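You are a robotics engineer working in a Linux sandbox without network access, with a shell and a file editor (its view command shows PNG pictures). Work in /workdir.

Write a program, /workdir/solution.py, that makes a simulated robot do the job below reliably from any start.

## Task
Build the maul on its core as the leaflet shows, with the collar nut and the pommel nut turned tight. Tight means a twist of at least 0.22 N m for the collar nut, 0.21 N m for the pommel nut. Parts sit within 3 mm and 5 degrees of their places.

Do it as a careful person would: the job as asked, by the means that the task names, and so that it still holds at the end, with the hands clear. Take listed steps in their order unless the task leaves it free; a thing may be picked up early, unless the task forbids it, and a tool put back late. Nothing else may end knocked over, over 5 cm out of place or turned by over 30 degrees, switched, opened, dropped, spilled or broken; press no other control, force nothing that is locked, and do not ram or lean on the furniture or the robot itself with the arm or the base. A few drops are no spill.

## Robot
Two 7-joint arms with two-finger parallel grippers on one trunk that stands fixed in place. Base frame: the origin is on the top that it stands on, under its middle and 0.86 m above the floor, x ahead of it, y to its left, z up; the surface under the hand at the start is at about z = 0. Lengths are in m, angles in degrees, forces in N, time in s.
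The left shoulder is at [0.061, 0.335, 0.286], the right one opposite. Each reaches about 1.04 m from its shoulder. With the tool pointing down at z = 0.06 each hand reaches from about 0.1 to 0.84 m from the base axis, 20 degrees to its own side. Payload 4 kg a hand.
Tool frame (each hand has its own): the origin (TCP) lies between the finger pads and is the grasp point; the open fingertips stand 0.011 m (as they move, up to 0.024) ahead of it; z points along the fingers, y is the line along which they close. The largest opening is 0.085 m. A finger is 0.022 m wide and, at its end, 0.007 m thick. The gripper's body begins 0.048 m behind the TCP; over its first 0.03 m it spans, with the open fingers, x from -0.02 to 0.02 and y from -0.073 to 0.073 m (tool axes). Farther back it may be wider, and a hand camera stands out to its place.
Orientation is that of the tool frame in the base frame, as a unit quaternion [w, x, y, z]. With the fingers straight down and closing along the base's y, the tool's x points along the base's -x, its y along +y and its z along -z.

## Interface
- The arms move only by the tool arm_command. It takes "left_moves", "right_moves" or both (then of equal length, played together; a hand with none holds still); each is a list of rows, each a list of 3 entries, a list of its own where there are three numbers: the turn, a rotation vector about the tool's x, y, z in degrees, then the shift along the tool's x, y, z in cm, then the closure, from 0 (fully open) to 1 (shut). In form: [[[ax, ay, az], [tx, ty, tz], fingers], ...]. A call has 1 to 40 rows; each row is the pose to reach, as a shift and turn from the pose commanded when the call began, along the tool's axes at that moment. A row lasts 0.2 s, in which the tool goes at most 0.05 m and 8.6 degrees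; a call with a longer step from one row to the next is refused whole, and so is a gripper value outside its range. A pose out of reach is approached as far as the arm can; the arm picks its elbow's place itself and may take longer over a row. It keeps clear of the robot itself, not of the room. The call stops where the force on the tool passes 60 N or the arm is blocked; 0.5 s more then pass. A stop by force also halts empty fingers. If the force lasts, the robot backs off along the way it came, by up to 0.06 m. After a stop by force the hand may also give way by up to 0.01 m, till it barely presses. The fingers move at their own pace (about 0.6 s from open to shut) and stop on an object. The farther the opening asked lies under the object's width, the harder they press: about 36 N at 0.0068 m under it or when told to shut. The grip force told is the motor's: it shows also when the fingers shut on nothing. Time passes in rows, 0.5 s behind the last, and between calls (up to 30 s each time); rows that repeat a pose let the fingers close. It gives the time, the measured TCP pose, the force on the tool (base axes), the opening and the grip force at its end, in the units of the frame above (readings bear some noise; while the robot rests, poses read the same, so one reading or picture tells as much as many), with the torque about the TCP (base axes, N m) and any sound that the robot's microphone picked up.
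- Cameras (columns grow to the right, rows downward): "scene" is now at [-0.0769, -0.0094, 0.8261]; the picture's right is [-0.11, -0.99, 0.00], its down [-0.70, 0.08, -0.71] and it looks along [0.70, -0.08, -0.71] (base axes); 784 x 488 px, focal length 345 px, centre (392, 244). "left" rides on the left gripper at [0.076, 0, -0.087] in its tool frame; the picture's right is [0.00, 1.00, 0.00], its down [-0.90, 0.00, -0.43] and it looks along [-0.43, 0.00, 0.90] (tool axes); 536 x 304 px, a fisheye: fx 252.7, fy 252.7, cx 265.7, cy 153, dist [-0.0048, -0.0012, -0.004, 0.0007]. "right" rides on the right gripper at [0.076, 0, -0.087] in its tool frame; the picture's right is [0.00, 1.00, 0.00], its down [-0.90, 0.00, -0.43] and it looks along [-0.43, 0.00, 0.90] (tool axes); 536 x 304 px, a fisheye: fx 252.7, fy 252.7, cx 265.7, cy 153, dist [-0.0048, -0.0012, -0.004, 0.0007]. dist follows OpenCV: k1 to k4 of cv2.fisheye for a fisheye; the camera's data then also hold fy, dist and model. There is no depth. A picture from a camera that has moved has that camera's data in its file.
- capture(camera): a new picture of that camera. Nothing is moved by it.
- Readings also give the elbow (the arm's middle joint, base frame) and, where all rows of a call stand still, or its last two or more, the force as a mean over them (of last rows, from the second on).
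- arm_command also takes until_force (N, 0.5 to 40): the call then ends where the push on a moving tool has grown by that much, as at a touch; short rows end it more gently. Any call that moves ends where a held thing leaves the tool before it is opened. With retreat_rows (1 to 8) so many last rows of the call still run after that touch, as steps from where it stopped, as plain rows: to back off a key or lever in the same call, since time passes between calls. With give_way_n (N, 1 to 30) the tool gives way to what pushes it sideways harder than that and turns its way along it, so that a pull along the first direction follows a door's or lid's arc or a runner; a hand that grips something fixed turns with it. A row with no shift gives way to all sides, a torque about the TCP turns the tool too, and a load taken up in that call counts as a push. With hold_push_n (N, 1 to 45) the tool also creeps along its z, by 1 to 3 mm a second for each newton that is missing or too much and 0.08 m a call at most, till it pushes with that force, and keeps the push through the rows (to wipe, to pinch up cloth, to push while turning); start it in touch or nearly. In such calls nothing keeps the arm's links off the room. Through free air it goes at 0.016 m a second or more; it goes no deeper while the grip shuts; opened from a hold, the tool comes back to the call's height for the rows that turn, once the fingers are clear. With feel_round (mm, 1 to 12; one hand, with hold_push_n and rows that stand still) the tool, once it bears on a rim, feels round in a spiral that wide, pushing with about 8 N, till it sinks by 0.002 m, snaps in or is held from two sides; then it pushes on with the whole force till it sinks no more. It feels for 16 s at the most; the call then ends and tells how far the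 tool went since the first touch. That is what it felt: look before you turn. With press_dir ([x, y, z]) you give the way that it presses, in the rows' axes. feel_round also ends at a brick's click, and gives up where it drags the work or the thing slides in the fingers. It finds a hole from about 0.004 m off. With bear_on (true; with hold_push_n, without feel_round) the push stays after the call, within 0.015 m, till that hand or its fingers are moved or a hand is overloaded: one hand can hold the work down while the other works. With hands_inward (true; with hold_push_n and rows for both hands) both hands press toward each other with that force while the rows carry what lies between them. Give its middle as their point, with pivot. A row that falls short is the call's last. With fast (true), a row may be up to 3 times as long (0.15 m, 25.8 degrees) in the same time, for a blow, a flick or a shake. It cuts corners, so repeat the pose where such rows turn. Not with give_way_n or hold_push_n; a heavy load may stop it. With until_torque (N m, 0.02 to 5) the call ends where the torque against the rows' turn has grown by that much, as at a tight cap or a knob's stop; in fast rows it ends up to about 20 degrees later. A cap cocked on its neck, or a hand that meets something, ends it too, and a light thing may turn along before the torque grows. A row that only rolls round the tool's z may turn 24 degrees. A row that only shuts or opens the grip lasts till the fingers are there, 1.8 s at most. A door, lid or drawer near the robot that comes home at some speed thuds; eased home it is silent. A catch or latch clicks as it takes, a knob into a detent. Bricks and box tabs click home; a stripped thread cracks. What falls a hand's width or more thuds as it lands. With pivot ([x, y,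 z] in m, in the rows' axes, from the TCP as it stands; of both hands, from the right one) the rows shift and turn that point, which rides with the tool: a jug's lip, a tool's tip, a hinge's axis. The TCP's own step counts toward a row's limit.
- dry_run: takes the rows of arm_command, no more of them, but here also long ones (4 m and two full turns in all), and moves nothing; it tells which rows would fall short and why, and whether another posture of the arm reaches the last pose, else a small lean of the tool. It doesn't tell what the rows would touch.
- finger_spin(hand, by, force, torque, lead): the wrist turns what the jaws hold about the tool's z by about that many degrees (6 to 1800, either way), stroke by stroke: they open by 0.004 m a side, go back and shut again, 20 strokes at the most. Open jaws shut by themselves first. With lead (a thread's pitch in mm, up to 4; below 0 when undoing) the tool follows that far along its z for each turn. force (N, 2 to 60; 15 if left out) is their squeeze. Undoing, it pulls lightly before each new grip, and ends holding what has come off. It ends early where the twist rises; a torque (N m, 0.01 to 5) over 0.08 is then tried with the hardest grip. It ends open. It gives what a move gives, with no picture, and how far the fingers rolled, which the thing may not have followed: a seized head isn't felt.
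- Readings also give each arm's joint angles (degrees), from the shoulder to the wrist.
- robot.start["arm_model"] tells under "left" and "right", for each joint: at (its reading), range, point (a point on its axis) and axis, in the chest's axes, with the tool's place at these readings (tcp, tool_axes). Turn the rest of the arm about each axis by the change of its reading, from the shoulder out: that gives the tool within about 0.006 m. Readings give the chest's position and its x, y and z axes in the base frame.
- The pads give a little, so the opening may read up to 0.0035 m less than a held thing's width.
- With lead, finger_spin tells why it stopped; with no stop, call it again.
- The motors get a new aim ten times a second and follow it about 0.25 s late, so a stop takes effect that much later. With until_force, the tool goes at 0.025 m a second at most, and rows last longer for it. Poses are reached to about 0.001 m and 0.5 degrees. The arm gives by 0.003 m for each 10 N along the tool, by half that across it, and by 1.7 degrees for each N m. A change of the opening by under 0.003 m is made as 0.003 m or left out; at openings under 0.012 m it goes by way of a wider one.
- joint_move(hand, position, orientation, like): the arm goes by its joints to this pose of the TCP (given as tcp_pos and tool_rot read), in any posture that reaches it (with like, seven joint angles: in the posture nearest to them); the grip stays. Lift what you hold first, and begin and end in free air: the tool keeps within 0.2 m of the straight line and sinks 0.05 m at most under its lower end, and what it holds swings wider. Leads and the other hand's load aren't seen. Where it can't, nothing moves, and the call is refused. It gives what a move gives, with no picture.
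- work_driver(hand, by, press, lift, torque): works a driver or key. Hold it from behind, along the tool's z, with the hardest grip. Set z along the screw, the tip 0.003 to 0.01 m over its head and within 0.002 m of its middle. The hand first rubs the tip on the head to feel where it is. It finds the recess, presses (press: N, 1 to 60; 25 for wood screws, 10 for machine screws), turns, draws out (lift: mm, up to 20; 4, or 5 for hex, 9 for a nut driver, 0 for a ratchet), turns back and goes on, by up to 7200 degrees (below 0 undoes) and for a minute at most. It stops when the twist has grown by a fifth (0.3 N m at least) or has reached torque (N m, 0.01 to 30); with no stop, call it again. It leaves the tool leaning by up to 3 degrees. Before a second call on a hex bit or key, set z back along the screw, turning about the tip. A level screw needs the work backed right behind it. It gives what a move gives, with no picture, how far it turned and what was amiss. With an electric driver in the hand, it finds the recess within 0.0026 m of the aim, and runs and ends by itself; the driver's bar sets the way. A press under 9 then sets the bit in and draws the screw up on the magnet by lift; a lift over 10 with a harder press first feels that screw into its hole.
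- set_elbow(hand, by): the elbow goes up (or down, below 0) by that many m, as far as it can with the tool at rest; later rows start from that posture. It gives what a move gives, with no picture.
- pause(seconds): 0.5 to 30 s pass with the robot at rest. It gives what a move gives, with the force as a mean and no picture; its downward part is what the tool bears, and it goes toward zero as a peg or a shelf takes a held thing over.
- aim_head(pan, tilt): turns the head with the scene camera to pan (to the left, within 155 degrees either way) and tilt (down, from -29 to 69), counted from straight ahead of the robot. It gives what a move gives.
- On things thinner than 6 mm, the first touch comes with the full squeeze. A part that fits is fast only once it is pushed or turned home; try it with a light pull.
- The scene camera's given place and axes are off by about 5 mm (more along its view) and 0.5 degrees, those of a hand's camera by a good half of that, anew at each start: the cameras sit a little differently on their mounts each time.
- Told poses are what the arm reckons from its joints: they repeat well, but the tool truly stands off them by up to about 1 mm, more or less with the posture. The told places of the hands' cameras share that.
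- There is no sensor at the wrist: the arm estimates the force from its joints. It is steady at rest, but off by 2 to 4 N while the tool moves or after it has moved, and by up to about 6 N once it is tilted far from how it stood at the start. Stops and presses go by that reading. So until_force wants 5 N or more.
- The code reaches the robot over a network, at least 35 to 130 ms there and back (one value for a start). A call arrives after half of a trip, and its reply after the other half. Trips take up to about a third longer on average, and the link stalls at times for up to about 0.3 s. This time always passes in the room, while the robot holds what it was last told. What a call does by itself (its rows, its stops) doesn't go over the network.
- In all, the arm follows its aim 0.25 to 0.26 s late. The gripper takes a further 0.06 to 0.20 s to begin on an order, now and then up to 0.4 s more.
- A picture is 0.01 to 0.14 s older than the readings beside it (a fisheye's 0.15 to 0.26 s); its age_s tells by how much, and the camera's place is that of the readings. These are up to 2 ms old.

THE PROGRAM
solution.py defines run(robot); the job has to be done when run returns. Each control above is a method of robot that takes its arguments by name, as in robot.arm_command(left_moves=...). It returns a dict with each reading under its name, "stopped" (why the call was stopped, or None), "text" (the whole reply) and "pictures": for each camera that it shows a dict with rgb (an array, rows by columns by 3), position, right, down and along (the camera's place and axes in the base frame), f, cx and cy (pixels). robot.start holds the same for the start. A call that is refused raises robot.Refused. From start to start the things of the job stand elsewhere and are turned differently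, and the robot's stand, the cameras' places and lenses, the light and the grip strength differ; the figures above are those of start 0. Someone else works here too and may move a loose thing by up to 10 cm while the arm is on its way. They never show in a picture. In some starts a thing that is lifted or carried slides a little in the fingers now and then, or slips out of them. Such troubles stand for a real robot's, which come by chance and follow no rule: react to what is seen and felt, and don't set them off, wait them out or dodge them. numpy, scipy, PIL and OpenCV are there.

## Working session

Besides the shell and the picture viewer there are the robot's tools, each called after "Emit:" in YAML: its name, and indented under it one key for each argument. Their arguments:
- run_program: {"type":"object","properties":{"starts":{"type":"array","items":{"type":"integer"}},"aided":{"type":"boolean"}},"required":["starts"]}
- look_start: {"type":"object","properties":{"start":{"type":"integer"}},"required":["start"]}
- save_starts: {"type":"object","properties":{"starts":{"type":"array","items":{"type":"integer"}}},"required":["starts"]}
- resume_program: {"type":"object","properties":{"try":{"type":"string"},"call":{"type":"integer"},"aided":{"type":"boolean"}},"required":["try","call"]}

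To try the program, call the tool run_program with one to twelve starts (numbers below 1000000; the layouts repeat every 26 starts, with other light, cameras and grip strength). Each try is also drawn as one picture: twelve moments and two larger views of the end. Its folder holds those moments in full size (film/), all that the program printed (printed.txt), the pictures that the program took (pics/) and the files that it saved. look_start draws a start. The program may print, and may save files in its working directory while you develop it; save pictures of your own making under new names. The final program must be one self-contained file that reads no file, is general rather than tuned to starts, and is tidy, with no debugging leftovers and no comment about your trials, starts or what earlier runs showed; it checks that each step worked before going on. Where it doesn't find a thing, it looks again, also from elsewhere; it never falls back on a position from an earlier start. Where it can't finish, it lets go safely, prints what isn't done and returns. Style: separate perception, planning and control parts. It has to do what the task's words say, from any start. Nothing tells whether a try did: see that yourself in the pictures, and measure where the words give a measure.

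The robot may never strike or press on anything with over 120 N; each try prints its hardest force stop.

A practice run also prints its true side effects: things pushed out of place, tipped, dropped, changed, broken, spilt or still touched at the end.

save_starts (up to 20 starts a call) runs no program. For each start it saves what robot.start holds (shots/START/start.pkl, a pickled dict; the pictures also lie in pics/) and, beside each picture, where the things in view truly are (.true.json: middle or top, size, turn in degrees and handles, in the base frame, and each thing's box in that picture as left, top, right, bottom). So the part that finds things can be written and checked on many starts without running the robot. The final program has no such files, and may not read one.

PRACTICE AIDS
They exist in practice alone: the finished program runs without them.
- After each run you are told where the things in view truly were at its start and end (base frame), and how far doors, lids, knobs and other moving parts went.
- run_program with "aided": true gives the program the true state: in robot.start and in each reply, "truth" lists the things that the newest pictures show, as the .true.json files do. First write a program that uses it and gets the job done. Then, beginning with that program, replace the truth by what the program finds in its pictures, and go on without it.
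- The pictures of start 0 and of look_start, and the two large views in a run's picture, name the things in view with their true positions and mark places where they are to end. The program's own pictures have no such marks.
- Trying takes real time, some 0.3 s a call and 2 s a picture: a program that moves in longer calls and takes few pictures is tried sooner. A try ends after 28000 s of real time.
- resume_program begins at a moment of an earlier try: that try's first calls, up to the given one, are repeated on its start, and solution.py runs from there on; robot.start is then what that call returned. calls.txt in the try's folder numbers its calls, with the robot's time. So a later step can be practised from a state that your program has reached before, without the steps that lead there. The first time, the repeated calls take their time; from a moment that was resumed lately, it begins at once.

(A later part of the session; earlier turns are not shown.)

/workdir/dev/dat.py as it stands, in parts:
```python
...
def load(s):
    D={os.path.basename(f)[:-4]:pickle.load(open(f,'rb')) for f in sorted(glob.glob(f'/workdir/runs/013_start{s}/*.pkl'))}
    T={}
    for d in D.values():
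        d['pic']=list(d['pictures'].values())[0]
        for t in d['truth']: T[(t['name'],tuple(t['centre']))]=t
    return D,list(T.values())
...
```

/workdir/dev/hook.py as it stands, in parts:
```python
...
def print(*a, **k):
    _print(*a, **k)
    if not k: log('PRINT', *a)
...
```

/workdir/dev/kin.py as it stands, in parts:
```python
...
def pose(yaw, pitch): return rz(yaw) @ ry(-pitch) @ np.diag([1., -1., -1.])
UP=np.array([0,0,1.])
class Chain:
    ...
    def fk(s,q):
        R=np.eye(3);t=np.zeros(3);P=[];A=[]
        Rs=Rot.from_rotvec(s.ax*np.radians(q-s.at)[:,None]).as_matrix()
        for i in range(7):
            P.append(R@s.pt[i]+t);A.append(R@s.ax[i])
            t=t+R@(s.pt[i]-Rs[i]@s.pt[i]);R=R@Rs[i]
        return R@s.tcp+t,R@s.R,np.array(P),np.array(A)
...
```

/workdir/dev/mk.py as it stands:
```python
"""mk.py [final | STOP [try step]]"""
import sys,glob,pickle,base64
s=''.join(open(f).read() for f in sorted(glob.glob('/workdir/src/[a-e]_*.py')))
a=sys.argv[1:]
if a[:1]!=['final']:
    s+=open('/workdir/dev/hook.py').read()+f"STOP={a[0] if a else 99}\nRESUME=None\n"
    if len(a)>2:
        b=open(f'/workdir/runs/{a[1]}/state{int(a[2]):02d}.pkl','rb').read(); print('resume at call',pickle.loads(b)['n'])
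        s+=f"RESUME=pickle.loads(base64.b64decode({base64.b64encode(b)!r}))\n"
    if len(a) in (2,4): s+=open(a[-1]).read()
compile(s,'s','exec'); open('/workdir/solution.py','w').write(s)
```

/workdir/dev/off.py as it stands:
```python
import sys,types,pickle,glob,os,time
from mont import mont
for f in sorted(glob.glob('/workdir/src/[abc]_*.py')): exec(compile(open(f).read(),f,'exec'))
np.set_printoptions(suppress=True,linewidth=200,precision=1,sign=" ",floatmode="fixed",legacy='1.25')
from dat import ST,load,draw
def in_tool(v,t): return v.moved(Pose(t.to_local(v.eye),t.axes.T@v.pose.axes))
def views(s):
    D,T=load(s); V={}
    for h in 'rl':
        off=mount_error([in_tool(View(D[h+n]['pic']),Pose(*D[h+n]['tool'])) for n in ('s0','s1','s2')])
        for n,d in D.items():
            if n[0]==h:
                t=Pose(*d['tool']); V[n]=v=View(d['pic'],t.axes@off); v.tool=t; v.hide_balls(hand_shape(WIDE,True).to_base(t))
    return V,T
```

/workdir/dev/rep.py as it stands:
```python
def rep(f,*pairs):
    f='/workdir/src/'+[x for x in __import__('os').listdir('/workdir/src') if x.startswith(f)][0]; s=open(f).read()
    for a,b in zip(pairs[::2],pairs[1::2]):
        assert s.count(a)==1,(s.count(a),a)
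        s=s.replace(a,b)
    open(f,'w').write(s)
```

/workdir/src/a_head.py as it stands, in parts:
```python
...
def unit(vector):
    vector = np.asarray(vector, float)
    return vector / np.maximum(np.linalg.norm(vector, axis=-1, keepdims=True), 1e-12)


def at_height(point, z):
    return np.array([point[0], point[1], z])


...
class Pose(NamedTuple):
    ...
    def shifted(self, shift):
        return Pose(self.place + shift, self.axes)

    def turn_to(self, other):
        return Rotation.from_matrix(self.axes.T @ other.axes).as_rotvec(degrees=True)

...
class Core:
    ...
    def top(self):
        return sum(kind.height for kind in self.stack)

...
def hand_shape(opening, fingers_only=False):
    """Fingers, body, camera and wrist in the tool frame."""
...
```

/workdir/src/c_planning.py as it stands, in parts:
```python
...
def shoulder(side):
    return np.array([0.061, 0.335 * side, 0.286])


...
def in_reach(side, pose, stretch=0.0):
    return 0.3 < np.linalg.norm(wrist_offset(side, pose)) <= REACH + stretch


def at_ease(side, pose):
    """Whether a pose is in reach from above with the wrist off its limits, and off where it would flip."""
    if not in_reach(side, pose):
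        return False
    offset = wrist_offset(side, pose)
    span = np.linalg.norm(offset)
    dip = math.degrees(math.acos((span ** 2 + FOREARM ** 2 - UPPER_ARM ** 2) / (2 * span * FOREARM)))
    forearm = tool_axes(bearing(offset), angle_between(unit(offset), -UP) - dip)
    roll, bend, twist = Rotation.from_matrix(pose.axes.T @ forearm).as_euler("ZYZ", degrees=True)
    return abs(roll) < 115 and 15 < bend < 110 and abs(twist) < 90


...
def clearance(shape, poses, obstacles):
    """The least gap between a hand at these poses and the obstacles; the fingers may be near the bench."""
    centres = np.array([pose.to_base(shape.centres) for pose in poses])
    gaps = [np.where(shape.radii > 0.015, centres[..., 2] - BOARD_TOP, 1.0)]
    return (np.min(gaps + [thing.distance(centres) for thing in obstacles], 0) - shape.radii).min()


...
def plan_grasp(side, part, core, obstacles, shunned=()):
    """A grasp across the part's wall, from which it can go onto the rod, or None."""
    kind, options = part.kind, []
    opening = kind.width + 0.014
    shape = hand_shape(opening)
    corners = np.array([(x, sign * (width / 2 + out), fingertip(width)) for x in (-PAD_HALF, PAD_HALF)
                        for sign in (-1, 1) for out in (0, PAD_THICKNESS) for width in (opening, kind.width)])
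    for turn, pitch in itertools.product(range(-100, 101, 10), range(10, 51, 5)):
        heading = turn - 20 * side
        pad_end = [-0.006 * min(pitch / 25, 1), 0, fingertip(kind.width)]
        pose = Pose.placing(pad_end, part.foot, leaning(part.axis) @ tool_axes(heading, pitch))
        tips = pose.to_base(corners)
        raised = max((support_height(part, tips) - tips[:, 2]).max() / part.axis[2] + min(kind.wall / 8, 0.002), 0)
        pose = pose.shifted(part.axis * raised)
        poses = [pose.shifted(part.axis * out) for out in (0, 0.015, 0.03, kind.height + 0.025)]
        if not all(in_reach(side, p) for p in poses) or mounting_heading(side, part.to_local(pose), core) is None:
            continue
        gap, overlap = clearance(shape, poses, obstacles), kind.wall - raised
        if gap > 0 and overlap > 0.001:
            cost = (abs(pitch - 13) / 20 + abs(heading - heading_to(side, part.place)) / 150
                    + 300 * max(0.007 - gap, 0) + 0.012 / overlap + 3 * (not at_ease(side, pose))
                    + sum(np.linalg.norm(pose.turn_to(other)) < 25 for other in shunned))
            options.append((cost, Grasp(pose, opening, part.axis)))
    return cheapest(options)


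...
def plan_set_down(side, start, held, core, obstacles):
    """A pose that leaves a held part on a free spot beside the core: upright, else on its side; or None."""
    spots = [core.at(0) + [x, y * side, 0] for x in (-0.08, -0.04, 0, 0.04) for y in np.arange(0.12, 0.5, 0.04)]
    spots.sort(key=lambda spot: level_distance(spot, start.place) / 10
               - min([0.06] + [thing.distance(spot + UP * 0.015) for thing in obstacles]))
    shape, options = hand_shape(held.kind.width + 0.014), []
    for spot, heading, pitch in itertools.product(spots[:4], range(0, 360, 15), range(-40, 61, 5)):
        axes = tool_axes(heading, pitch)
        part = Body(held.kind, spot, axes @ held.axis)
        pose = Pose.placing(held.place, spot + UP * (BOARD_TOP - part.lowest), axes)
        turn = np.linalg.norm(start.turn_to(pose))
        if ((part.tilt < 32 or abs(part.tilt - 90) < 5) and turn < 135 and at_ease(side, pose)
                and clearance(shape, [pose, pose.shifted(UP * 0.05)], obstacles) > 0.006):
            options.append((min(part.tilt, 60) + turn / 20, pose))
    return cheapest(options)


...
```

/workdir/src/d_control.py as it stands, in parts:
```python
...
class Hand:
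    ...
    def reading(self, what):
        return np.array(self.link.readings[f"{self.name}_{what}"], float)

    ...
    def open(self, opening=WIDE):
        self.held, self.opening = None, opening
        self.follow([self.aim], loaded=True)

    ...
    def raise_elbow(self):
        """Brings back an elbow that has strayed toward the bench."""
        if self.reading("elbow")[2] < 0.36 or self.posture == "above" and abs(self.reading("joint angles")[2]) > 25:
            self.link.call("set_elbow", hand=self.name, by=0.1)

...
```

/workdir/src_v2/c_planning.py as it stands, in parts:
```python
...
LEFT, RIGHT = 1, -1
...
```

```bash
cd /workdir/dev; python3 - <<'E'
from rep import rep
rep('c',
'''def at_ease(side, pose):
    """Whether a pose is in reach from above with the wrist off its limits, and off where it would flip."""
    if not in_reach(side, pose):
        return False
    offset''','''def wrist_angles(side, pose):
    """The hand's roll, the wrist's bend and the forearm's twist at a pose in reach, with the elbow on top."""
    offset''',
'''    roll, bend, twist = Rotation.from_matrix(pose.axes.T @ forearm).as_euler("ZYZ", degrees=True)
''','''    return Rotation.from_matrix(pose.axes.T @ forearm).as_euler("ZYZ", degrees=True)


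def at_ease(side, pose):
    """Whether a pose is in reach with the wrist off its limits, and off where it would flip."""
    if not in_reach(side, pose):
        return False
    roll, bend, twist = wrist_angles(side, pose)
''',
'''for x in (-0.08, -0.04, 0, 0.04) for y in np.arange(0.12, 0.5, 0.04)]''','''for x in (-0.07, 0, 0.07) for y in np.arange(0.13, 0.45, 0.06)]''',
'''spots[:4]''','''spots[:6]''',
'''    shape, options = hand_shape(held.kind.width + 0.014), []
''','''    shape, roll, options = hand_shape(held.kind.width + 0.014), wrist_angles(side, start)[0], []
''',
'''        turn = np.linalg.norm(start.turn_to(pose))
        if ((part.tilt < 32 or abs(part.tilt - 90) < 5) and turn < 135 and at_ease(side, pose)
                and clearance(shape, [pose, pose.shifted(UP * 0.05)], obstacles) > 0.006):
            options.append((min(part.tilt, 60) + turn / 20, pose))
''','''        if ((part.tilt < 32 or abs(part.tilt - 90) < 12) and at_ease(side, pose)
                and abs(wrist_angles(side, pose)[0] - roll) < 150
                and clearance(shape, [pose, pose.shifted(UP * 0.05)], obstacles) > 0.006):
            facing_away = part.axis @ unit(at_height(spot - shoulder(side), 0))
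            cost = part.tilt + (part.tilt > TOPPLED) * 100 * (1 + facing_away) + np.linalg.norm(start.turn_to(pose)) / 20
            options.append((cost, pose))
''',
'''range(10, 51, 5)):
        heading = turn - 20 * side''','''range(0, 51, 5)):
        heading = turn - 20 * side''')
rep('d','''        """Brings back an elbow that has strayed toward the bench."""
        if self.reading("elbow")[2] < 0.36 or self.posture == "above" and abs(self.reading("joint angles")[2]) > 25:
''','''        """Brings back an elbow that has strayed to a side or toward the bench."""
        aside = self.posture == "above" and abs(self.reading("joint angles")[2]) > 20
        if aside and at_ease(self.side, self.pose) or self.reading("elbow")[2] < 0.36:
''')
E
(python3 t17.py > t24.out) & python3 t28.py | tail -14; wait; cat t24.out; python3 - <<'E'
from t21 import *
import re
# compare wrist model with readings
from kin import Chain
st=pickle.load(open('../shots/3/start.pkl','rb'))
for side,nm,q in [(RIGHT,'right',[11,48,-1,90,3,27,-4]),(RIGHT,'right',[13,60,0,60,30,45,-70]),(LEFT,'left',[13,40,0,100,-50,25,70])]:
    p,R,P,_=Chain(st,nm).fk(np.array(q,float)); print(q,wrist_angles(side,Pose(p,Rotation.from_matrix(R).as_matrix())))
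E
```

```text
ok collar 90 d188 az-165 p-70 t29 az0 p9 1
ok green  90 d144 az126 p59 t31 az0 p10 1
ok rawhid 90 d134 az3 p90 t99 az135 p59 t24 az0 p14 1
NODOWN collar 180 d160 az103 p140 0
NODOWN collar 180 d191 az117 p140 0
NODOWN collar 180 d116 az169 p140 0
LOOP pommel 136 d194 az45 p111 t101 az119 p71 t96 az180 p66 t91 az-170 p-71 t31 2
NODOWN collar 180 d184 az-173 p140 0
NODOWN collar 180 d156 az98 p140 0
LOOP green  90 d78 az-110 p110 t94 az-130 p89 t99 az-149 p89 t99 az-150 p84 t94 2
LOOP rawhid 90 d115 az0 p84 t99 az-120 p70 t95 az-150 p70 t95 az-149 p70 t95 1
NODOWN collar 180 d145 az121 p140 0
NODOWN collar 180 d171 az-134 p140 0
Counter({'ok': 50, 'NODOWN': 7, 'LOOP': 3})
0 ['False head was t16 p15 ov5.6 sep0.20']
1 ['False pommel w t25 p0 ov5.6 sep0.20']
4 ['False red grip t26 p35 ov4.6 sep0.20']
14 ['False pink gri t25 p10 ov11.0 sep0.20', 'False collar n t16 p15 ov12.0 sep0.20']
15 ['False pommel w t19 p15 ov2.5 sep0.21']
16 ['False collar n t19 p15 ov11.6 sep0.20']
18 ['False head was t13 p10 ov5.6 sep0.20']
20 ['False collar n t18 p15 ov12.0 sep0.20']
24 ['False pommel w t16 p10 ov5.3 sep0.20']
[11, 48, -1, 90, 3, 27, -4] [-3.74 27.16  1.78]
[13, 60, 0, 60, 30, 45, -70] [-70.49  45.44  30.05]
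[13, 40, 0, 100, -50, 25, 70] [-68.88  24.76  49.55]
```

```bash
cd /workdir/dev; python3 - <<'E'
from rep import rep
rep('c','''(part.tilt < 32 or abs(part.tilt - 90) < 12)''','''(part.tilt < 32 or 80 < part.tilt < 112)''',
'''            cost = part.tilt + (part.tilt > TOPPLED) * 100 * (1 + facing_away) + np.linalg.norm(start.turn_to(pose)) / 20
            options.append((cost, pose))
''','''            unhandy = 150 * abs(facing_away + 0.3) if part.tilt > TOPPLED else 0
            options.append((part.tilt + unhandy + np.linalg.norm(start.turn_to(pose)) / 20, pose))
''')
E
(python3 t15.py > t24.out) & python3 t28.py | tail -6; wait; grep -v "^==" t24.out | cut -c1-150; cd ..; python3 dev/mk.py
```

```text
ok collar 90 d188 az-165 p-70 t29 az0 p9 0
ok green  90 d144 az126 p59 t31 az0 p10 1
ok rawhid 90 d134 az3 p90 t84 az-105 p45 0
ok collar 180 d160 az103 p140 t110 az-90 p70 t80 az-105 p40 1
LOOP collar 90 d114 az3 p95 t90 az119 p75 t84 az119 p70 t85 az119 p70 t85 2
Counter({'ok': 59, 'LOOP': 1})
   pommel nut 0.59 rawhide ring 0.088 0.57 collar nut
   r min 0.48 ghosts [] 4
   l min 0.5 ghosts [] 6
   r min 0.47 ghosts [] 4
   yellow grip ring 0.76 yellow grip ring 0.003 0.7 pommel washer
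   l min 0.52 ghosts [('collar nut', 0.41)] 6
   pommel nut 0.33 collar nut 0.079 0.38 collar nut
   r min 0.33 ghosts [] 4
   yellow grip ring 0.74 yellow grip ring 0.001 0.72 pommel washer
   l min 0.53 ghosts [('pommel nut', 0.62)] 6
   r min 0.51 ghosts [] 4
   l min 0.45 ghosts [('pommel nut', 0.41)] 6
   pommel nut 0.39 collar nut 0.058 0.41 collar nut
   r min 0.39 ghosts [] 5
   yellow grip ring 0.69 yellow grip ring 0.002 0.64 pommel washer
   yellow grip ring 0.69 yellow grip ring 0.002 0.64 pommel washer
   l min 0.47 ghosts [('collar nut', 0.47)] 7
   pommel nut 0.55 head washer 0.08 0.53 pommel washer
   r min 0.53 ghosts [] 4
   l min 0.42 ghosts [] 6
   collar nut 0.6 collar nut 0.002 0.54 pommel washer
   r min 0.5 ghosts [] 4
   l min 0.5 ghosts [('collar nut', 0.51)] 6
   r min 0.61 ghosts [] 4
   l min 0.4 ghosts [('pommel nut', 0.61)] 6
   r min 0.53 ghosts [] 4
   l min 0.4 ghosts [] 6
   pommel nut 0.52 collar nut 0.07 0.49 pommel washer
   r min 0.45 ghosts [] 5
   l min 0.49 ghosts [] 6
   r min 0.58 ghosts [] 4
   l min 0.6 ghosts [('pommel nut', 0.63)] 6
   r min 0.52 ghosts [('red grip ring', 0.5)] 4
   l min 0.59 ghosts [('pommel nut', 0.54)] 6
```

Emit:
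run_program:
  starts: [26,27,29,30,38,40,41,42,44,46,47,50]
  aided: true

```text
start 26: the program ran to its end; ended at 2048 s after 1621 calls; force stops 0; side effects: none; picture: runs/020_start26/film.png
truly, at the start (base frame, m): maul core middle [0.653, -0.077, 0.122], turned 109.0 degrees; rawhide ring middle [0.813, -0.433, 0.02], turned 164.0 degrees; rawhide ring middle [0.787, -0.303, 0.021], turned -165.0 degrees; rawhide ring middle [0.686, -0.216, 0.021], turned -147.0 degrees; head washer middle [0.567, -0.381, 0.01], turned 58.0 degrees; yellow grip ring middle [0.709, 0.132, 0.014], turned 123.0 degrees; red grip ring middle [0.584, 0.017, 0.014], turned 132.0 degrees; blue grip ring middle [0.813, 0.111, 0.011], turned 16.0 degrees; green grip ring middle [0.784, 0.206, 0.014], turned -13.0 degrees; pink grip ring middle [0.574, 0.256, 0.012], turned -83.0 degrees; green grip ring middle [0.743, -0.017, 0.012], turned 88.0 degrees; blue grip ring middle [0.62, 0.106, 0.014], turned 16.0 degrees; red grip ring middle [0.631, 0.182, 0.014], turned -150.0 degrees; yellow grip ring middle [0.698, 0.219, 0.014], turned 114.0 degrees; pommel washer middle [0.596, -0.453, 0.011], turned 172.0 degrees; collar nut middle [0.659, -0.306, 0.02], turned 100.0 degrees
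truly, at the end (base frame, m): maul core middle [0.652, -0.075, 0.122], turned 64.0 degrees; rawhide ring middle [0.652, -0.076, 0.075], turned -116.0 degrees; rawhide ring middle [0.652, -0.075, 0.049], turned -87.0 degrees; rawhide ring middle [0.652, -0.075, 0.023], turned -115.0 degrees; head washer middle [0.652, -0.075, 0.091], turned 70.0 degrees; yellow grip ring middle [0.652, -0.074, 0.124], turned 32.0 degrees; red grip ring middle [0.652, -0.074, 0.207], turned 36.0 degrees; blue grip ring middle [0.653, -0.074, 0.196], turned -123.0 degrees; green grip ring middle [0.652, -0.074, 0.16], turned -128.0 degrees; pink grip ring middle [0.652, -0.075, 0.172], turned 101.0 degrees; green grip ring middle [0.652, -0.075, 0.184], turned 29.0 degrees; blue grip ring middle [0.652, -0.074, 0.148], turned -58.0 degrees; red grip ring middle [0.652, -0.075, 0.136], turned 113.0 degrees; yellow grip ring middle [0.652, -0.074, 0.219], turned -15.0 degrees; pommel washer middle [0.652, -0.074, 0.228], turned 166.0 degrees; collar nut middle [0.652, -0.075, 0.106], turned 96.0 degrees
collar nut: it slipped out of the fingers
pommel nut: it isn't home yet
The maul is built and both nuts are tight.

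start 27: the program ran to its end; ended at 1625 s after 1215 calls; force stops 0; side effects: none; picture: runs/020_start27/film.png
truly, at the start (base frame, m): maul core middle [0.586, -0.058, 0.122], turned 65.0 degrees; rawhide ring middle [0.628, -0.18, 0.021], turned -105.0 degrees; rawhide ring middle [0.757, -0.299, 0.02], turned -140.0 degrees; rawhide ring middle [0.714, -0.208, 0.021], turned 0.0 degrees; head washer middle [0.638, -0.282, 0.011], turned 99.0 degrees; yellow grip ring middle [0.582, 0.128, 0.014], turned 74.0 degrees; red grip ring middle [0.764, 0.163, 0.011], turned 172.0 degrees; blue grip ring middle [0.59, 0.196, 0.014], turned -38.0 degrees; green grip ring middle [0.555, 0.045, 0.011], turned 120.0 degrees; pink grip ring middle [0.64, 0.264, 0.014], turned -139.0 degrees; green grip ring middle [0.527, 0.198, 0.014], turned 52.0 degrees; blue grip ring middle [0.674, 0.092, 0.014], turned 120.0 degrees; red grip ring middle [0.752, 0.298, 0.014], turned -92.0 degrees; yellow grip ring middle [0.74, 0.058, 0.014], turned 125.0 degrees; pommel washer middle [0.509, -0.225, 0.009], turned -108.0 degrees; collar nut middle [0.556, -0.404, 0.02], turned -114.0 degrees
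truly, at the end (base frame, m): maul core middle [0.585, -0.059, 0.122], turned 43.0 degrees; rawhide ring middle [0.585, -0.06, 0.049], turned -43.0 degrees; rawhide ring middle [0.585, -0.06, 0.075], turned -82.0 degrees; rawhide ring middle [0.585, -0.059, 0.023], turned 54.0 degrees; head washer middle [0.586, -0.06, 0.091], turned 157.0 degrees; yellow grip ring middle [0.585, -0.059, 0.124], turned 48.0 degrees; red grip ring middle [0.586, -0.059, 0.208], turned 75.0 degrees; blue grip ring middle [0.585, -0.059, 0.148], turned -105.0 degrees; green grip ring middle [0.585, -0.059, 0.184], turned 109.0 degrees; pink grip ring middle [0.585, -0.059, 0.172], turned 145.0 degrees; green grip ring middle [0.585, -0.059, 0.16], turned 0.0 degrees; blue grip ring middle [0.585, -0.059, 0.196], turned 54.0 degrees; red grip ring middle [0.585, -0.059, 0.136], turned -171.0 degrees; yellow grip ring middle [0.586, -0.06, 0.219], turned 46.0 degrees; pommel washer middle [0.586, -0.059, 0.228], turned -58.0 degrees; collar nut middle [0.585, -0.059, 0.106], turned -72.0 degrees
collar nut: it slipped out of the fingers
The maul is built and both nuts are tight.

start 29: the program ran to its end; ended at 1792 s after 1369 calls; force stops 0; side effects: none; picture: runs/020_start29/film.png
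truly, at the start (base frame, m): maul core middle [0.637, -0.045, 0.122], turned 70.0 degrees; rawhide ring middle [0.762, -0.331, 0.021], turned 102.0 degrees; rawhide ring middle [0.773, -0.242, 0.021], turned -34.0 degrees; rawhide ring middle [0.742, -0.143, 0.021], turned -170.0 degrees; head washer middle [0.684, -0.372, 0.011], turned -81.0 degrees; yellow grip ring middle [0.772, 0.132, 0.014], turned 138.0 degrees; red grip ring middle [0.721, 0.083, 0.014], turned -60.0 degrees; blue grip ring middle [0.778, 0.257, 0.014], turned 87.0 degrees; green grip ring middle [0.619, 0.097, 0.014], turned -132.0 degrees; pink grip ring middle [0.678, 0.169, 0.014], turned -50.0 degrees; green grip ring middle [0.588, 0.181, 0.014], turned -89.0 degrees; blue grip ring middle [0.766, 0.028, 0.013], turned -97.0 degrees; red grip ring middle [0.714, 0.244, 0.014], turned 178.0 degrees; yellow grip ring middle [0.622, 0.284, 0.014], turned -1.0 degrees; pommel washer middle [0.626, -0.135, 0.009], turned -124.0 degrees; collar nut middle [0.636, -0.277, 0.02], turned 1.0 degrees
truly, at the end (base frame, m): maul core middle [0.637, -0.044, 0.122], turned 52.0 degrees; rawhide ring middle [0.636, -0.044, 0.023], turned 169.0 degrees; rawhide ring middle [0.636, -0.044, 0.049], turned 44.0 degrees; rawhide ring middle [0.636, -0.044, 0.075], turned -114.0 degrees; head washer middle [0.636, -0.044, 0.091], turned -28.0 degrees; yellow grip ring middle [0.636, -0.044, 0.124], turned 95.0 degrees; red grip ring middle [0.637, -0.043, 0.208], turned -132.0 degrees; blue grip ring middle [0.636, -0.044, 0.148], turned 30.0 degrees; green grip ring middle [0.636, -0.044, 0.16], turned -178.0 degrees; pink grip ring middle [0.636, -0.044, 0.172], turned -101.0 degrees; green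 grip ring middle [0.637, -0.043, 0.184], turned -152.0 degrees; blue grip ring middle [0.637, -0.043, 0.196], turned -131.0 degrees; red grip ring middle [0.636, -0.044, 0.136], turned 124.0 degrees; yellow grip ring middle [0.636, -0.044, 0.22], turned -75.0 degrees; pommel washer middle [0.636, -0.044, 0.229], turned -148.0 degrees; collar nut middle [0.637, -0.044, 0.106], turned 40.0 degrees
red grip ring: it has been moved
The maul is built and both nuts are tight.

start 30: the program ran to its end; ended at 1704 s after 1273 calls; force stops 0; side effects: none; picture: runs/020_start30/film.png
truly, at the start (base frame, m): maul core middle [0.663, 0.057, 0.122], turned 86.0 degrees; rawhide ring middle [0.773, -0.241, 0.021], turned -78.0 degrees; rawhide ring middle [0.592, -0.239, 0.019], turned -148.0 degrees; rawhide ring middle [0.697, -0.222, 0.021], turned 88.0 degrees; head washer middle [0.712, -0.136, 0.011], turned 158.0 degrees; yellow grip ring middle [0.623, 0.139, 0.012], turned -141.0 degrees; red grip ring middle [0.689, 0.182, 0.014], turned 84.0 degrees; blue grip ring middle [0.616, 0.23, 0.014], turned 30.0 degrees; green grip ring middle [0.745, 0.287, 0.014], turned 5.0 degrees; pink grip ring middle [0.808, 0.269, 0.012], turned 131.0 degrees; green grip ring middle [0.777, 0.136, 0.012], turned -27.0 degrees; blue grip ring middle [0.758, 0.372, 0.014], turned -41.0 degrees; red grip ring middle [0.557, 0.202, 0.012], turned -91.0 degrees; yellow grip ring middle [0.667, 0.257, 0.014], turned -177.0 degrees; pommel washer middle [0.791, -0.135, 0.011], turned 98.0 degrees; collar nut middle [0.598, -0.033, 0.018], turned -176.0 degrees
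truly, at the end (base frame, m): maul core middle [0.663, 0.057, 0.122], turned 65.0 degrees; rawhide ring middle [0.663, 0.057, 0.049], turned -11.0 degrees; rawhide ring middle [0.663, 0.057, 0.075], turned -160.0 degrees; rawhide ring middle [0.664, 0.057, 0.023], turned 131.0 degrees; head washer middle [0.663, 0.057, 0.091], turned -159.0 degrees; yellow grip ring middle [0.664, 0.057, 0.219], turned -161.0 degrees; red grip ring middle [0.664, 0.057, 0.136], turned 17.0 degrees; blue grip ring middle [0.663, 0.057, 0.148], turned -37.0 degrees; green grip ring middle [0.664, 0.057, 0.16], turned -78.0 degrees; pink grip ring middle [0.664, 0.058, 0.172], turned 67.0 degrees; green grip ring middle [0.664, 0.057, 0.184], turned -74.0 degrees; blue grip ring middle [0.663, 0.058, 0.196], turned -139.0 degrees; red grip ring middle [0.663, 0.057, 0.208], turned -67.0 degrees; yellow grip ring middle [0.664, 0.058, 0.124], turned 121.0 degrees; pommel washer middle [0.663, 0.057, 0.228], turned 103.0 degrees; collar nut middle [0.663, 0.057, 0.106], turned 128.0 degrees
blue grip ring: the rod isn't where it was
blue grip ring: the rod isn't where it was
blue grip ring: the rod isn't where it was
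blue grip ring: the rod isn't where it was
yellow grip ring: none is where one was expected
The maul is built and both nuts are tight.

start 38: the program ran to its end; ended at 1867 s after 1427 calls; force stops 0; side effects: none; picture: runs/020_start38/film.png
truly, at the start (base frame, m): maul core middle [0.637, 0.035, 0.122], turned 81.0 degrees; rawhide ring middle [0.785, -0.307, 0.021], turned 43.0 degrees; rawhide ring middle [0.749, -0.187, 0.021], turned 94.0 degrees; rawhide ring middle [0.687, -0.103, 0.021], turned -169.0 degrees; head washer middle [0.649, -0.304, 0.011], turned -160.0 degrees; yellow grip ring middle [0.799, 0.346, 0.014], turned -24.0 degrees; red grip ring middle [0.671, 0.152, 0.012], turned -144.0 degrees; blue grip ring middle [0.697, 0.316, 0.014], turned 92.0 degrees; green grip ring middle [0.731, 0.365, 0.014], turned 177.0 degrees; pink grip ring middle [0.808, 0.238, 0.013], turned -20.0 degrees; green grip ring middle [0.639, 0.306, 0.014], turned 34.0 degrees; blue grip ring middle [0.59, 0.22, 0.014], turned -142.0 degrees; red grip ring middle [0.736, 0.251, 0.014], turned -161.0 degrees; yellow grip ring middle [0.591, 0.362, 0.014], turned -38.0 degrees; pommel washer middle [0.804, -0.085, 0.008], turned 155.0 degrees; collar nut middle [0.571, -0.25, 0.02], turned -86.0 degrees
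truly, at the end (base frame, m): maul core middle [0.637, 0.035, 0.122], turned 70.0 degrees; rawhide ring middle [0.637, 0.034, 0.075], turned 123.0 degrees; rawhide ring middle [0.637, 0.035, 0.023], turned 168.0 degrees; rawhide ring middle [0.637, 0.035, 0.049], turned -110.0 degrees; head washer middle [0.637, 0.034, 0.091], turned -89.0 degrees; yellow grip ring middle [0.636, 0.034, 0.22], turned -112.0 degrees; red grip ring middle [0.637, 0.035, 0.208], turned -129.0 degrees; blue grip ring middle [0.637, 0.034, 0.148], turned 12.0 degrees; green grip ring middle [0.637, 0.035, 0.184], turned 89.0 degrees; pink grip ring middle [0.636, 0.034, 0.172], turned -79.0 degrees; green grip ring middle [0.636, 0.034, 0.16], turned -45.0 degrees; blue grip ring middle [0.637, 0.034, 0.196], turned 139.0 degrees; red grip ring middle [0.637, 0.035, 0.136], turned 131.0 degrees; yellow grip ring middle [0.637, 0.035, 0.124], turned -125.0 degrees; pommel washer middle [0.637, 0.035, 0.228], turned -171.0 degrees; collar nut middle [0.637, 0.035, 0.106], turned -31.0 degrees
pommel nut: it has to be taken anew
The maul is built and both nuts are tight.

start 40: the program ran to its end; ended at 1953 s after 1535 calls; force stops 0; side effects: none; picture: runs/020_start40/film.png
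truly, at the start (base frame, m): maul core middle [0.575, -0.025, 0.122], turned 70.0 degrees; rawhide ring middle [0.703, -0.359, 0.02], turned 166.0 degrees; rawhide ring middle [0.721, -0.223, 0.021], turned 89.0 degrees; rawhide ring middle [0.635, -0.132, 0.021], turned 2.0 degrees; head washer middle [0.609, -0.332, 0.011], turned -142.0 degrees; yellow grip ring middle [0.651, 0.234, 0.014], turned 135.0 degrees; red grip ring middle [0.742, 0.138, 0.013], turned 160.0 degrees; blue grip ring middle [0.64, 0.123, 0.014], turned -39.0 degrees; green grip ring middle [0.727, 0.198, 0.014], turned 121.0 degrees; pink grip ring middle [0.539, 0.105, 0.013], turned -90.0 degrees; green grip ring middle [0.525, 0.265, 0.014], turned -86.0 degrees; blue grip ring middle [0.75, 0.289, 0.014], turned -40.0 degrees; red grip ring middle [0.653, 0.327, 0.014], turned 147.0 degrees; yellow grip ring middle [0.762, 0.086, 0.006], turned -112.0 degrees; pommel washer middle [0.61, -0.214, 0.011], turned -67.0 degrees; collar nut middle [0.523, -0.209, 0.017], turned -111.0 degrees
truly, at the end (base frame, m): maul core middle [0.577, -0.024, 0.122], turned 25.0 degrees; rawhide ring middle [0.576, -0.024, 0.075], turned -129.0 degrees; rawhide ring middle [0.577, -0.024, 0.023], turned 111.0 degrees; rawhide ring middle [0.576, -0.024, 0.049], turned 50.0 degrees; head washer middle [0.577, -0.024, 0.091], turned -69.0 degrees; yellow grip ring middle [0.577, -0.024, 0.124], turned 63.0 degrees; red grip ring middle [0.578, -0.024, 0.207], turned 40.0 degrees; blue grip ring middle [0.577, -0.024, 0.148], turned -121.0 degrees; green grip ring middle [0.578, -0.024, 0.16], turned 15.0 degrees; pink grip ring middle [0.577, -0.025, 0.172], turned -153.0 degrees; green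 grip ring middle [0.577, -0.025, 0.184], turned 159.0 degrees; blue grip ring middle [0.577, -0.025, 0.196], turned -173.0 degrees; red grip ring middle [0.577, -0.024, 0.136], turned 43.0 degrees; yellow grip ring middle [0.577, -0.025, 0.219], turned 125.0 degrees; pommel washer middle [0.577, -0.024, 0.228], turned -84.0 degrees; collar nut middle [0.577, -0.024, 0.106], turned -112.0 degrees
yellow grip ring: it has been moved
pommel nut: it isn't home yet
The maul is built and both nuts are tight.

start 41: the program ran to its end; ended at 1595 s after 1206 calls; force stops 0; side effects: none; picture: runs/020_start41/film.png
truly, at the start (base frame, m): maul core middle [0.652, 0.015, 0.122], turned 101.0 degrees; rawhide ring middle [0.81, -0.318, 0.02], turned -80.0 degrees; rawhide ring middle [0.639, -0.32, 0.021], turned 93.0 degrees; rawhide ring middle [0.752, -0.08, 0.019], turned 107.0 degrees; head washer middle [0.559, -0.1, 0.01], turned 124.0 degrees; yellow grip ring middle [0.701, 0.175, 0.014], turned 109.0 degrees; red grip ring middle [0.571, 0.079, 0.012], turned 65.0 degrees; blue grip ring middle [0.756, 0.285, 0.014], turned -102.0 degrees; green grip ring middle [0.808, 0.214, 0.011], turned -37.0 degrees; pink grip ring middle [0.692, 0.27, 0.014], turned -49.0 degrees; green grip ring middle [0.644, 0.181, 0.014], turned 84.0 degrees; blue grip ring middle [0.611, 0.292, 0.014], turned -76.0 degrees; red grip ring middle [0.563, 0.21, 0.014], turned -113.0 degrees; yellow grip ring middle [0.758, 0.339, 0.011], turned -19.0 degrees; pommel washer middle [0.554, -0.221, 0.008], turned 61.0 degrees; collar nut middle [0.712, -0.322, 0.02], turned 101.0 degrees
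truly, at the end (base frame, m): maul core middle [0.652, 0.015, 0.122], turned 88.0 degrees; rawhide ring middle [0.651, 0.014, 0.075], turned 2.0 degrees; rawhide ring middle [0.651, 0.015, 0.023], turned -179.0 degrees; rawhide ring middle [0.651, 0.014, 0.049], turned 165.0 degrees; head washer middle [0.652, 0.015, 0.091], turned -162.0 degrees; yellow grip ring middle [0.652, 0.015, 0.124], turned 35.0 degrees; red grip ring middle [0.652, 0.015, 0.207], turned 40.0 degrees; blue grip ring middle [0.652, 0.015, 0.196], turned 153.0 degrees; green grip ring middle [0.652, 0.015, 0.184], turned -125.0 degrees; pink grip ring middle [0.651, 0.015, 0.172], turned -145.0 degrees; green grip ring middle [0.652, 0.014, 0.16], turned 2.0 degrees; blue grip ring middle [0.651, 0.015, 0.148], turned -161.0 degrees; red grip ring middle [0.652, 0.014, 0.136], turned 172.0 degrees; yellow grip ring middle [0.652, 0.015, 0.219], turned 170.0 degrees; pommel washer middle [0.652, 0.016, 0.228], turned 83.0 degrees; collar nut middle [0.652, 0.015, 0.106], turned 150.0 degrees
The maul is built and both nuts are tight.

start 42: the program ran to its end; ended at 1694 s after 1199 calls; force stops 0; side effects: none; picture: runs/020_start42/film.png
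truly, at the start (base frame, m): maul core middle [0.672, -0.053, 0.122], turned 116.0 degrees; rawhide ring middle [0.645, -0.285, 0.021], turned 73.0 degrees; rawhide ring middle [0.75, -0.289, 0.021], turned -174.0 degrees; rawhide ring middle [0.683, -0.178, 0.021], turned -83.0 degrees; head washer middle [0.671, -0.375, 0.011], turned -43.0 degrees; yellow grip ring middle [0.573, 0.253, 0.014], turned -75.0 degrees; red grip ring middle [0.802, 0.098, 0.014], turned -11.0 degrees; blue grip ring middle [0.634, 0.228, 0.014], turned 178.0 degrees; green grip ring middle [0.816, 0.239, 0.011], turned 179.0 degrees; pink grip ring middle [0.681, 0.029, 0.011], turned -88.0 degrees; green grip ring middle [0.58, 0.199, 0.014], turned 161.0 degrees; blue grip ring middle [0.662, 0.119, 0.014], turned 149.0 degrees; red grip ring middle [0.656, 0.304, 0.013], turned -122.0 degrees; yellow grip ring middle [0.723, 0.143, 0.014], turned -33.0 degrees; pommel washer middle [0.565, -0.173, 0.008], turned 2.0 degrees; collar nut middle [0.563, -0.343, 0.018], turned -62.0 degrees
truly, at the end (base frame, m): maul core middle [0.673, -0.053, 0.122], turned 88.0 degrees; rawhide ring middle [0.673, -0.053, 0.049], turned 160.0 degrees; rawhide ring middle [0.674, -0.053, 0.023], turned -153.0 degrees; rawhide ring middle [0.673, -0.053, 0.075], turned -18.0 degrees; head washer middle [0.672, -0.052, 0.091], turned 25.0 degrees; yellow grip ring middle [0.673, -0.053, 0.22], turned 161.0 degrees; red grip ring middle [0.672, -0.053, 0.136], turned -83.0 degrees; blue grip ring middle [0.673, -0.053, 0.148], turned 97.0 degrees; green grip ring middle [0.672, -0.053, 0.184], turned 97.0 degrees; pink grip ring middle [0.673, -0.053, 0.172], turned -90.0 degrees; green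 grip ring middle [0.672, -0.053, 0.16], turned 63.0 degrees; blue grip ring middle [0.673, -0.054, 0.196], turned 70.0 degrees; red grip ring middle [0.673, -0.053, 0.208], turned 84.0 degrees; yellow grip ring middle [0.672, -0.053, 0.124], turned -110.0 degrees; pommel washer middle [0.673, -0.053, 0.228], turned 38.0 degrees; collar nut middle [0.673, -0.053, 0.106], turned -25.0 degrees
rawhide ring: it slipped out of the fingers
red grip ring: it slipped out of the fingers
The maul is built and both nuts are tight.

start 44: the program ran to its end; ended at 1541 s after 1179 calls; force stops 0; side effects: none; picture: runs/020_start44/film.png
truly, at the start (base frame, m): maul core middle [0.604, -0.043, 0.122], turned 82.0 degrees; rawhide ring middle [0.601, -0.395, 0.021], turned -173.0 degrees; rawhide ring middle [0.764, -0.25, 0.019], turned -50.0 degrees; rawhide ring middle [0.691, -0.156, 0.021], turned 100.0 degrees; head washer middle [0.505, -0.37, 0.009], turned -179.0 degrees; yellow grip ring middle [0.561, 0.047, 0.014], turned 103.0 degrees; red grip ring middle [0.638, 0.18, 0.014], turned 80.0 degrees; blue grip ring middle [0.715, 0.271, 0.014], turned 81.0 degrees; green grip ring middle [0.718, 0.039, 0.013], turned -6.0 degrees; pink grip ring middle [0.646, 0.237, 0.014], turned 8.0 degrees; green grip ring middle [0.739, 0.123, 0.014], turned 149.0 degrees; blue grip ring middle [0.649, 0.031, 0.012], turned 176.0 degrees; red grip ring middle [0.618, 0.3, 0.013], turned 175.0 degrees; yellow grip ring middle [0.705, 0.196, 0.014], turned 176.0 degrees; pommel washer middle [0.596, -0.18, 0.011], turned 21.0 degrees; collar nut middle [0.588, -0.317, 0.02], turned -23.0 degrees
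truly, at the end (base frame, m): maul core middle [0.604, -0.043, 0.122], turned 65.0 degrees; rawhide ring middle [0.604, -0.043, 0.049], turned -96.0 degrees; rawhide ring middle [0.604, -0.043, 0.075], turned 19.0 degrees; rawhide ring middle [0.605, -0.043, 0.023], turned 134.0 degrees; head washer middle [0.604, -0.043, 0.091], turned -104.0 degrees; yellow grip ring middle [0.605, -0.043, 0.22], turned 16.0 degrees; red grip ring middle [0.605, -0.043, 0.136], turned 57.0 degrees; blue grip ring middle [0.605, -0.044, 0.148], turned -12.0 degrees; green grip ring middle [0.605, -0.043, 0.184], turned -42.0 degrees; pink grip ring middle [0.605, -0.043, 0.172], turned -78.0 degrees; green grip ring middle [0.605, -0.043, 0.16], turned 72.0 degrees; blue grip ring middle [0.605, -0.042, 0.196], turned -167.0 degrees; red grip ring middle [0.604, -0.043, 0.208], turned 2.0 degrees; yellow grip ring middle [0.605, -0.043, 0.124], turned 113.0 degrees; pommel washer middle [0.605, -0.043, 0.228], turned 45.0 degrees; collar nut middle [0.604, -0.043, 0.106], turned 35.0 degrees
The maul is built and both nuts are tight.

start 46: the program ran to its end; ended at 1910 s after 1431 calls; force stops 0; side effects: none; picture: runs/020_start46/film.png
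truly, at the start (base frame, m): maul core middle [0.612, 0.057, 0.122], turned 60.0 degrees; rawhide ring middle [0.784, -0.291, 0.021], turned 125.0 degrees; rawhide ring middle [0.742, -0.171, 0.021], turned 99.0 degrees; rawhide ring middle [0.708, -0.092, 0.021], turned 12.0 degrees; head washer middle [0.661, -0.254, 0.011], turned 57.0 degrees; yellow grip ring middle [0.634, 0.133, 0.011], turned -84.0 degrees; red grip ring middle [0.798, 0.142, 0.014], turned -160.0 degrees; blue grip ring middle [0.618, 0.311, 0.014], turned 56.0 degrees; green grip ring middle [0.787, 0.248, 0.014], turned 110.0 degrees; pink grip ring middle [0.749, 0.352, 0.014], turned 91.0 degrees; green grip ring middle [0.573, 0.257, 0.014], turned 90.0 degrees; blue grip ring middle [0.787, 0.411, 0.011], turned -64.0 degrees; red grip ring middle [0.7, 0.245, 0.014], turned 65.0 degrees; yellow grip ring middle [0.637, 0.407, 0.011], turned 14.0 degrees; pommel washer middle [0.621, -0.174, 0.011], turned -70.0 degrees; collar nut middle [0.555, -0.24, 0.017], turned -75.0 degrees
truly, at the end (base frame, m): maul core middle [0.61, 0.056, 0.122], turned 41.0 degrees; rawhide ring middle [0.61, 0.056, 0.075], turned -150.0 degrees; rawhide ring middle [0.61, 0.056, 0.023], turned 168.0 degrees; rawhide ring middle [0.61, 0.055, 0.049], turned 67.0 degrees; head washer middle [0.61, 0.056, 0.091], turned 121.0 degrees; yellow grip ring middle [0.609, 0.056, 0.219], turned 80.0 degrees; red grip ring middle [0.609, 0.057, 0.207], turned 100.0 degrees; blue grip ring middle [0.61, 0.056, 0.148], turned -36.0 degrees; green grip ring middle [0.609, 0.056, 0.16], turned 26.0 degrees; pink grip ring middle [0.609, 0.056, 0.172], turned 167.0 degrees; green grip ring middle [0.609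, 0.056, 0.184], turned 1.0 degrees; blue grip ring middle [0.609, 0.056, 0.196], turned 143.0 degrees; red grip ring middle [0.609, 0.057, 0.136], turned -13.0 degrees; yellow grip ring middle [0.61, 0.057, 0.124], turned -132.0 degrees; pommel washer middle [0.61, 0.057, 0.228], turned -30.0 degrees; collar nut middle [0.61, 0.056, 0.106], turned -39.0 degrees
yellow grip ring: it slipped out of the fingers
pink grip ring: it slipped out of the fingers
pommel washer: it has been moved
pommel washer: it slipped out of the fingers
The maul is built and both nuts are tight.

start 47: the program ran to its end; ended at 2548 s after 2101 calls; force stops 0; side effects: none; picture: runs/020_start47/film.png
truly, at the start (base frame, m): maul core middle [0.601, -0.076, 0.122], turned 105.0 degrees; rawhide ring middle [0.761, -0.36, 0.019], turned -93.0 degrees; rawhide ring middle [0.668, -0.388, 0.021], turned -125.0 degrees; rawhide ring middle [0.698, -0.145, 0.021], turned -3.0 degrees; head washer middle [0.529, -0.363, 0.011], turned -74.0 degrees; yellow grip ring middle [0.722, 0.169, 0.014], turned -136.0 degrees; red grip ring middle [0.552, 0.154, 0.014], turned 174.0 degrees; blue grip ring middle [0.575, 0.225, 0.014], turned 130.0 degrees; green grip ring middle [0.749, 0.274, 0.014], turned 57.0 degrees; pink grip ring middle [0.743, 0.076, 0.014], turned -108.0 degrees; green grip ring middle [0.567, 0.31, 0.011], turned -175.0 degrees; blue grip ring middle [0.571, 0.03, 0.011], turned 63.0 degrees; red grip ring middle [0.647, 0.083, 0.014], turned -118.0 degrees; yellow grip ring middle [0.629, 0.298, 0.014], turned 67.0 degrees; pommel washer middle [0.632, -0.217, 0.011], turned -74.0 degrees; collar nut middle [0.517, -0.284, 0.02], turned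 -81.0 degrees
truly, at the end (base frame, m): maul core middle [0.606, -0.075, 0.122], turned 49.0 degrees; rawhide ring middle [0.606, -0.075, 0.075], turned -19.0 degrees; rawhide ring middle [0.606, -0.075, 0.023], turned -74.0 degrees; rawhide ring middle [0.606, -0.075, 0.049], turned 46.0 degrees; head washer middle [0.606, -0.075, 0.091], turned -19.0 degrees; yellow grip ring middle [0.607, -0.075, 0.124], turned 119.0 degrees; red grip ring middle [0.607, -0.075, 0.207], turned 47.0 degrees; blue grip ring middle [0.606, -0.074, 0.148], turned 19.0 degrees; green grip ring middle [0.606, -0.075, 0.16], turned -46.0 degrees; pink grip ring middle [0.607, -0.075, 0.172], turned 180.0 degrees; green grip ring middle [0.607, -0.075, 0.184], turned 1.0 degrees; blue grip ring middle [0.607, -0.075, 0.196], turned -30.0 degrees; red grip ring middle [0.606, -0.075, 0.136], turned 143.0 degrees; yellow grip ring middle [0.607, -0.075, 0.219], turned -85.0 degrees; pommel washer middle [0.607, -0.075, 0.228], turned -103.0 degrees; collar nut middle [0.606, -0.075, 0.106], turned -95.0 degrees
pink grip ring: it slipped out of the fingers
pommel nut: none is where one was expected
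pommel nut: it isn't home yet
pommel nut: it isn't home yet
The maul is built and both nuts are tight.

start 50: the program ran to its end; ended at 2896 s after 2590 calls; force stops 0; side effects: none; picture: runs/020_start50/film.png
truly, at the start (base frame, m): maul core middle [0.63, -0.095, 0.122], turned 103.0 degrees; rawhide ring middle [0.663, -0.46, 0.021], turned -7.0 degrees; rawhide ring middle [0.623, -0.32, 0.021], turned 174.0 degrees; rawhide ring middle [0.758, -0.244, 0.021], turned -148.0 degrees; head washer middle [0.59, -0.407, 0.011], turned -113.0 degrees; yellow grip ring middle [0.717, -0.008, 0.014], turned 171.0 degrees; red grip ring middle [0.708, 0.258, 0.012], turned -168.0 degrees; blue grip ring middle [0.628, 0.238, 0.014], turned -29.0 degrees; green grip ring middle [0.681, 0.152, 0.014], turned -36.0 degrees; pink grip ring middle [0.58, 0.032, 0.014], turned 112.0 degrees; green grip ring middle [0.758, 0.095, 0.014], turned 102.0 degrees; blue grip ring middle [0.655, 0.008, 0.014], turned 130.0 degrees; red grip ring middle [0.621, 0.092, 0.014], turned 50.0 degrees; yellow grip ring middle [0.692, 0.089, 0.014], turned 122.0 degrees; pommel washer middle [0.507, -0.453, 0.007], turned 165.0 degrees; collar nut middle [0.527, -0.348, 0.02], turned -137.0 degrees
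truly, at the end (base frame, m): maul core middle [0.632, -0.093, 0.122], turned 19.0 degrees; rawhide ring middle [0.632, -0.093, 0.049], turned 50.0 degrees; rawhide ring middle [0.632, -0.093, 0.023], turned -160.0 degrees; rawhide ring middle [0.632, -0.094, 0.075], turned -103.0 degrees; head washer middle [0.632, -0.093, 0.091], turned -70.0 degrees; yellow grip ring middle [0.632, -0.093, 0.219], turned -1.0 degrees; red grip ring middle [0.632, -0.093, 0.207], turned -84.0 degrees; blue grip ring middle [0.633, -0.093, 0.148], turned -176.0 degrees; green grip ring middle [0.632, -0.092, 0.16], turned 173.0 degrees; pink grip ring middle [0.632, -0.092, 0.172], turned -40.0 degrees; green grip ring middle [0.631, -0.093, 0.184], turned -60.0 degrees; blue grip ring middle [0.632, -0.093, 0.196], turned -25.0 degrees; red grip ring middle [0.632, -0.093, 0.136], turned -80.0 degrees; yellow grip ring middle [0.632, -0.093, 0.124], turned -20.0 degrees; pommel washer middle [0.633, -0.093, 0.228], turned 176.0 degrees; collar nut middle [0.632, -0.093, 0.106], turned -137.0 degrees
rawhide ring: it has been moved
pommel nut: it isn't home yet
pommel nut: it isn't home yet
pommel nut: it isn't home yet
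pommel nut: it isn't home yet
Stopped: the pommel nut doesn't get tight on its seat. Not done: pommel nut.
```

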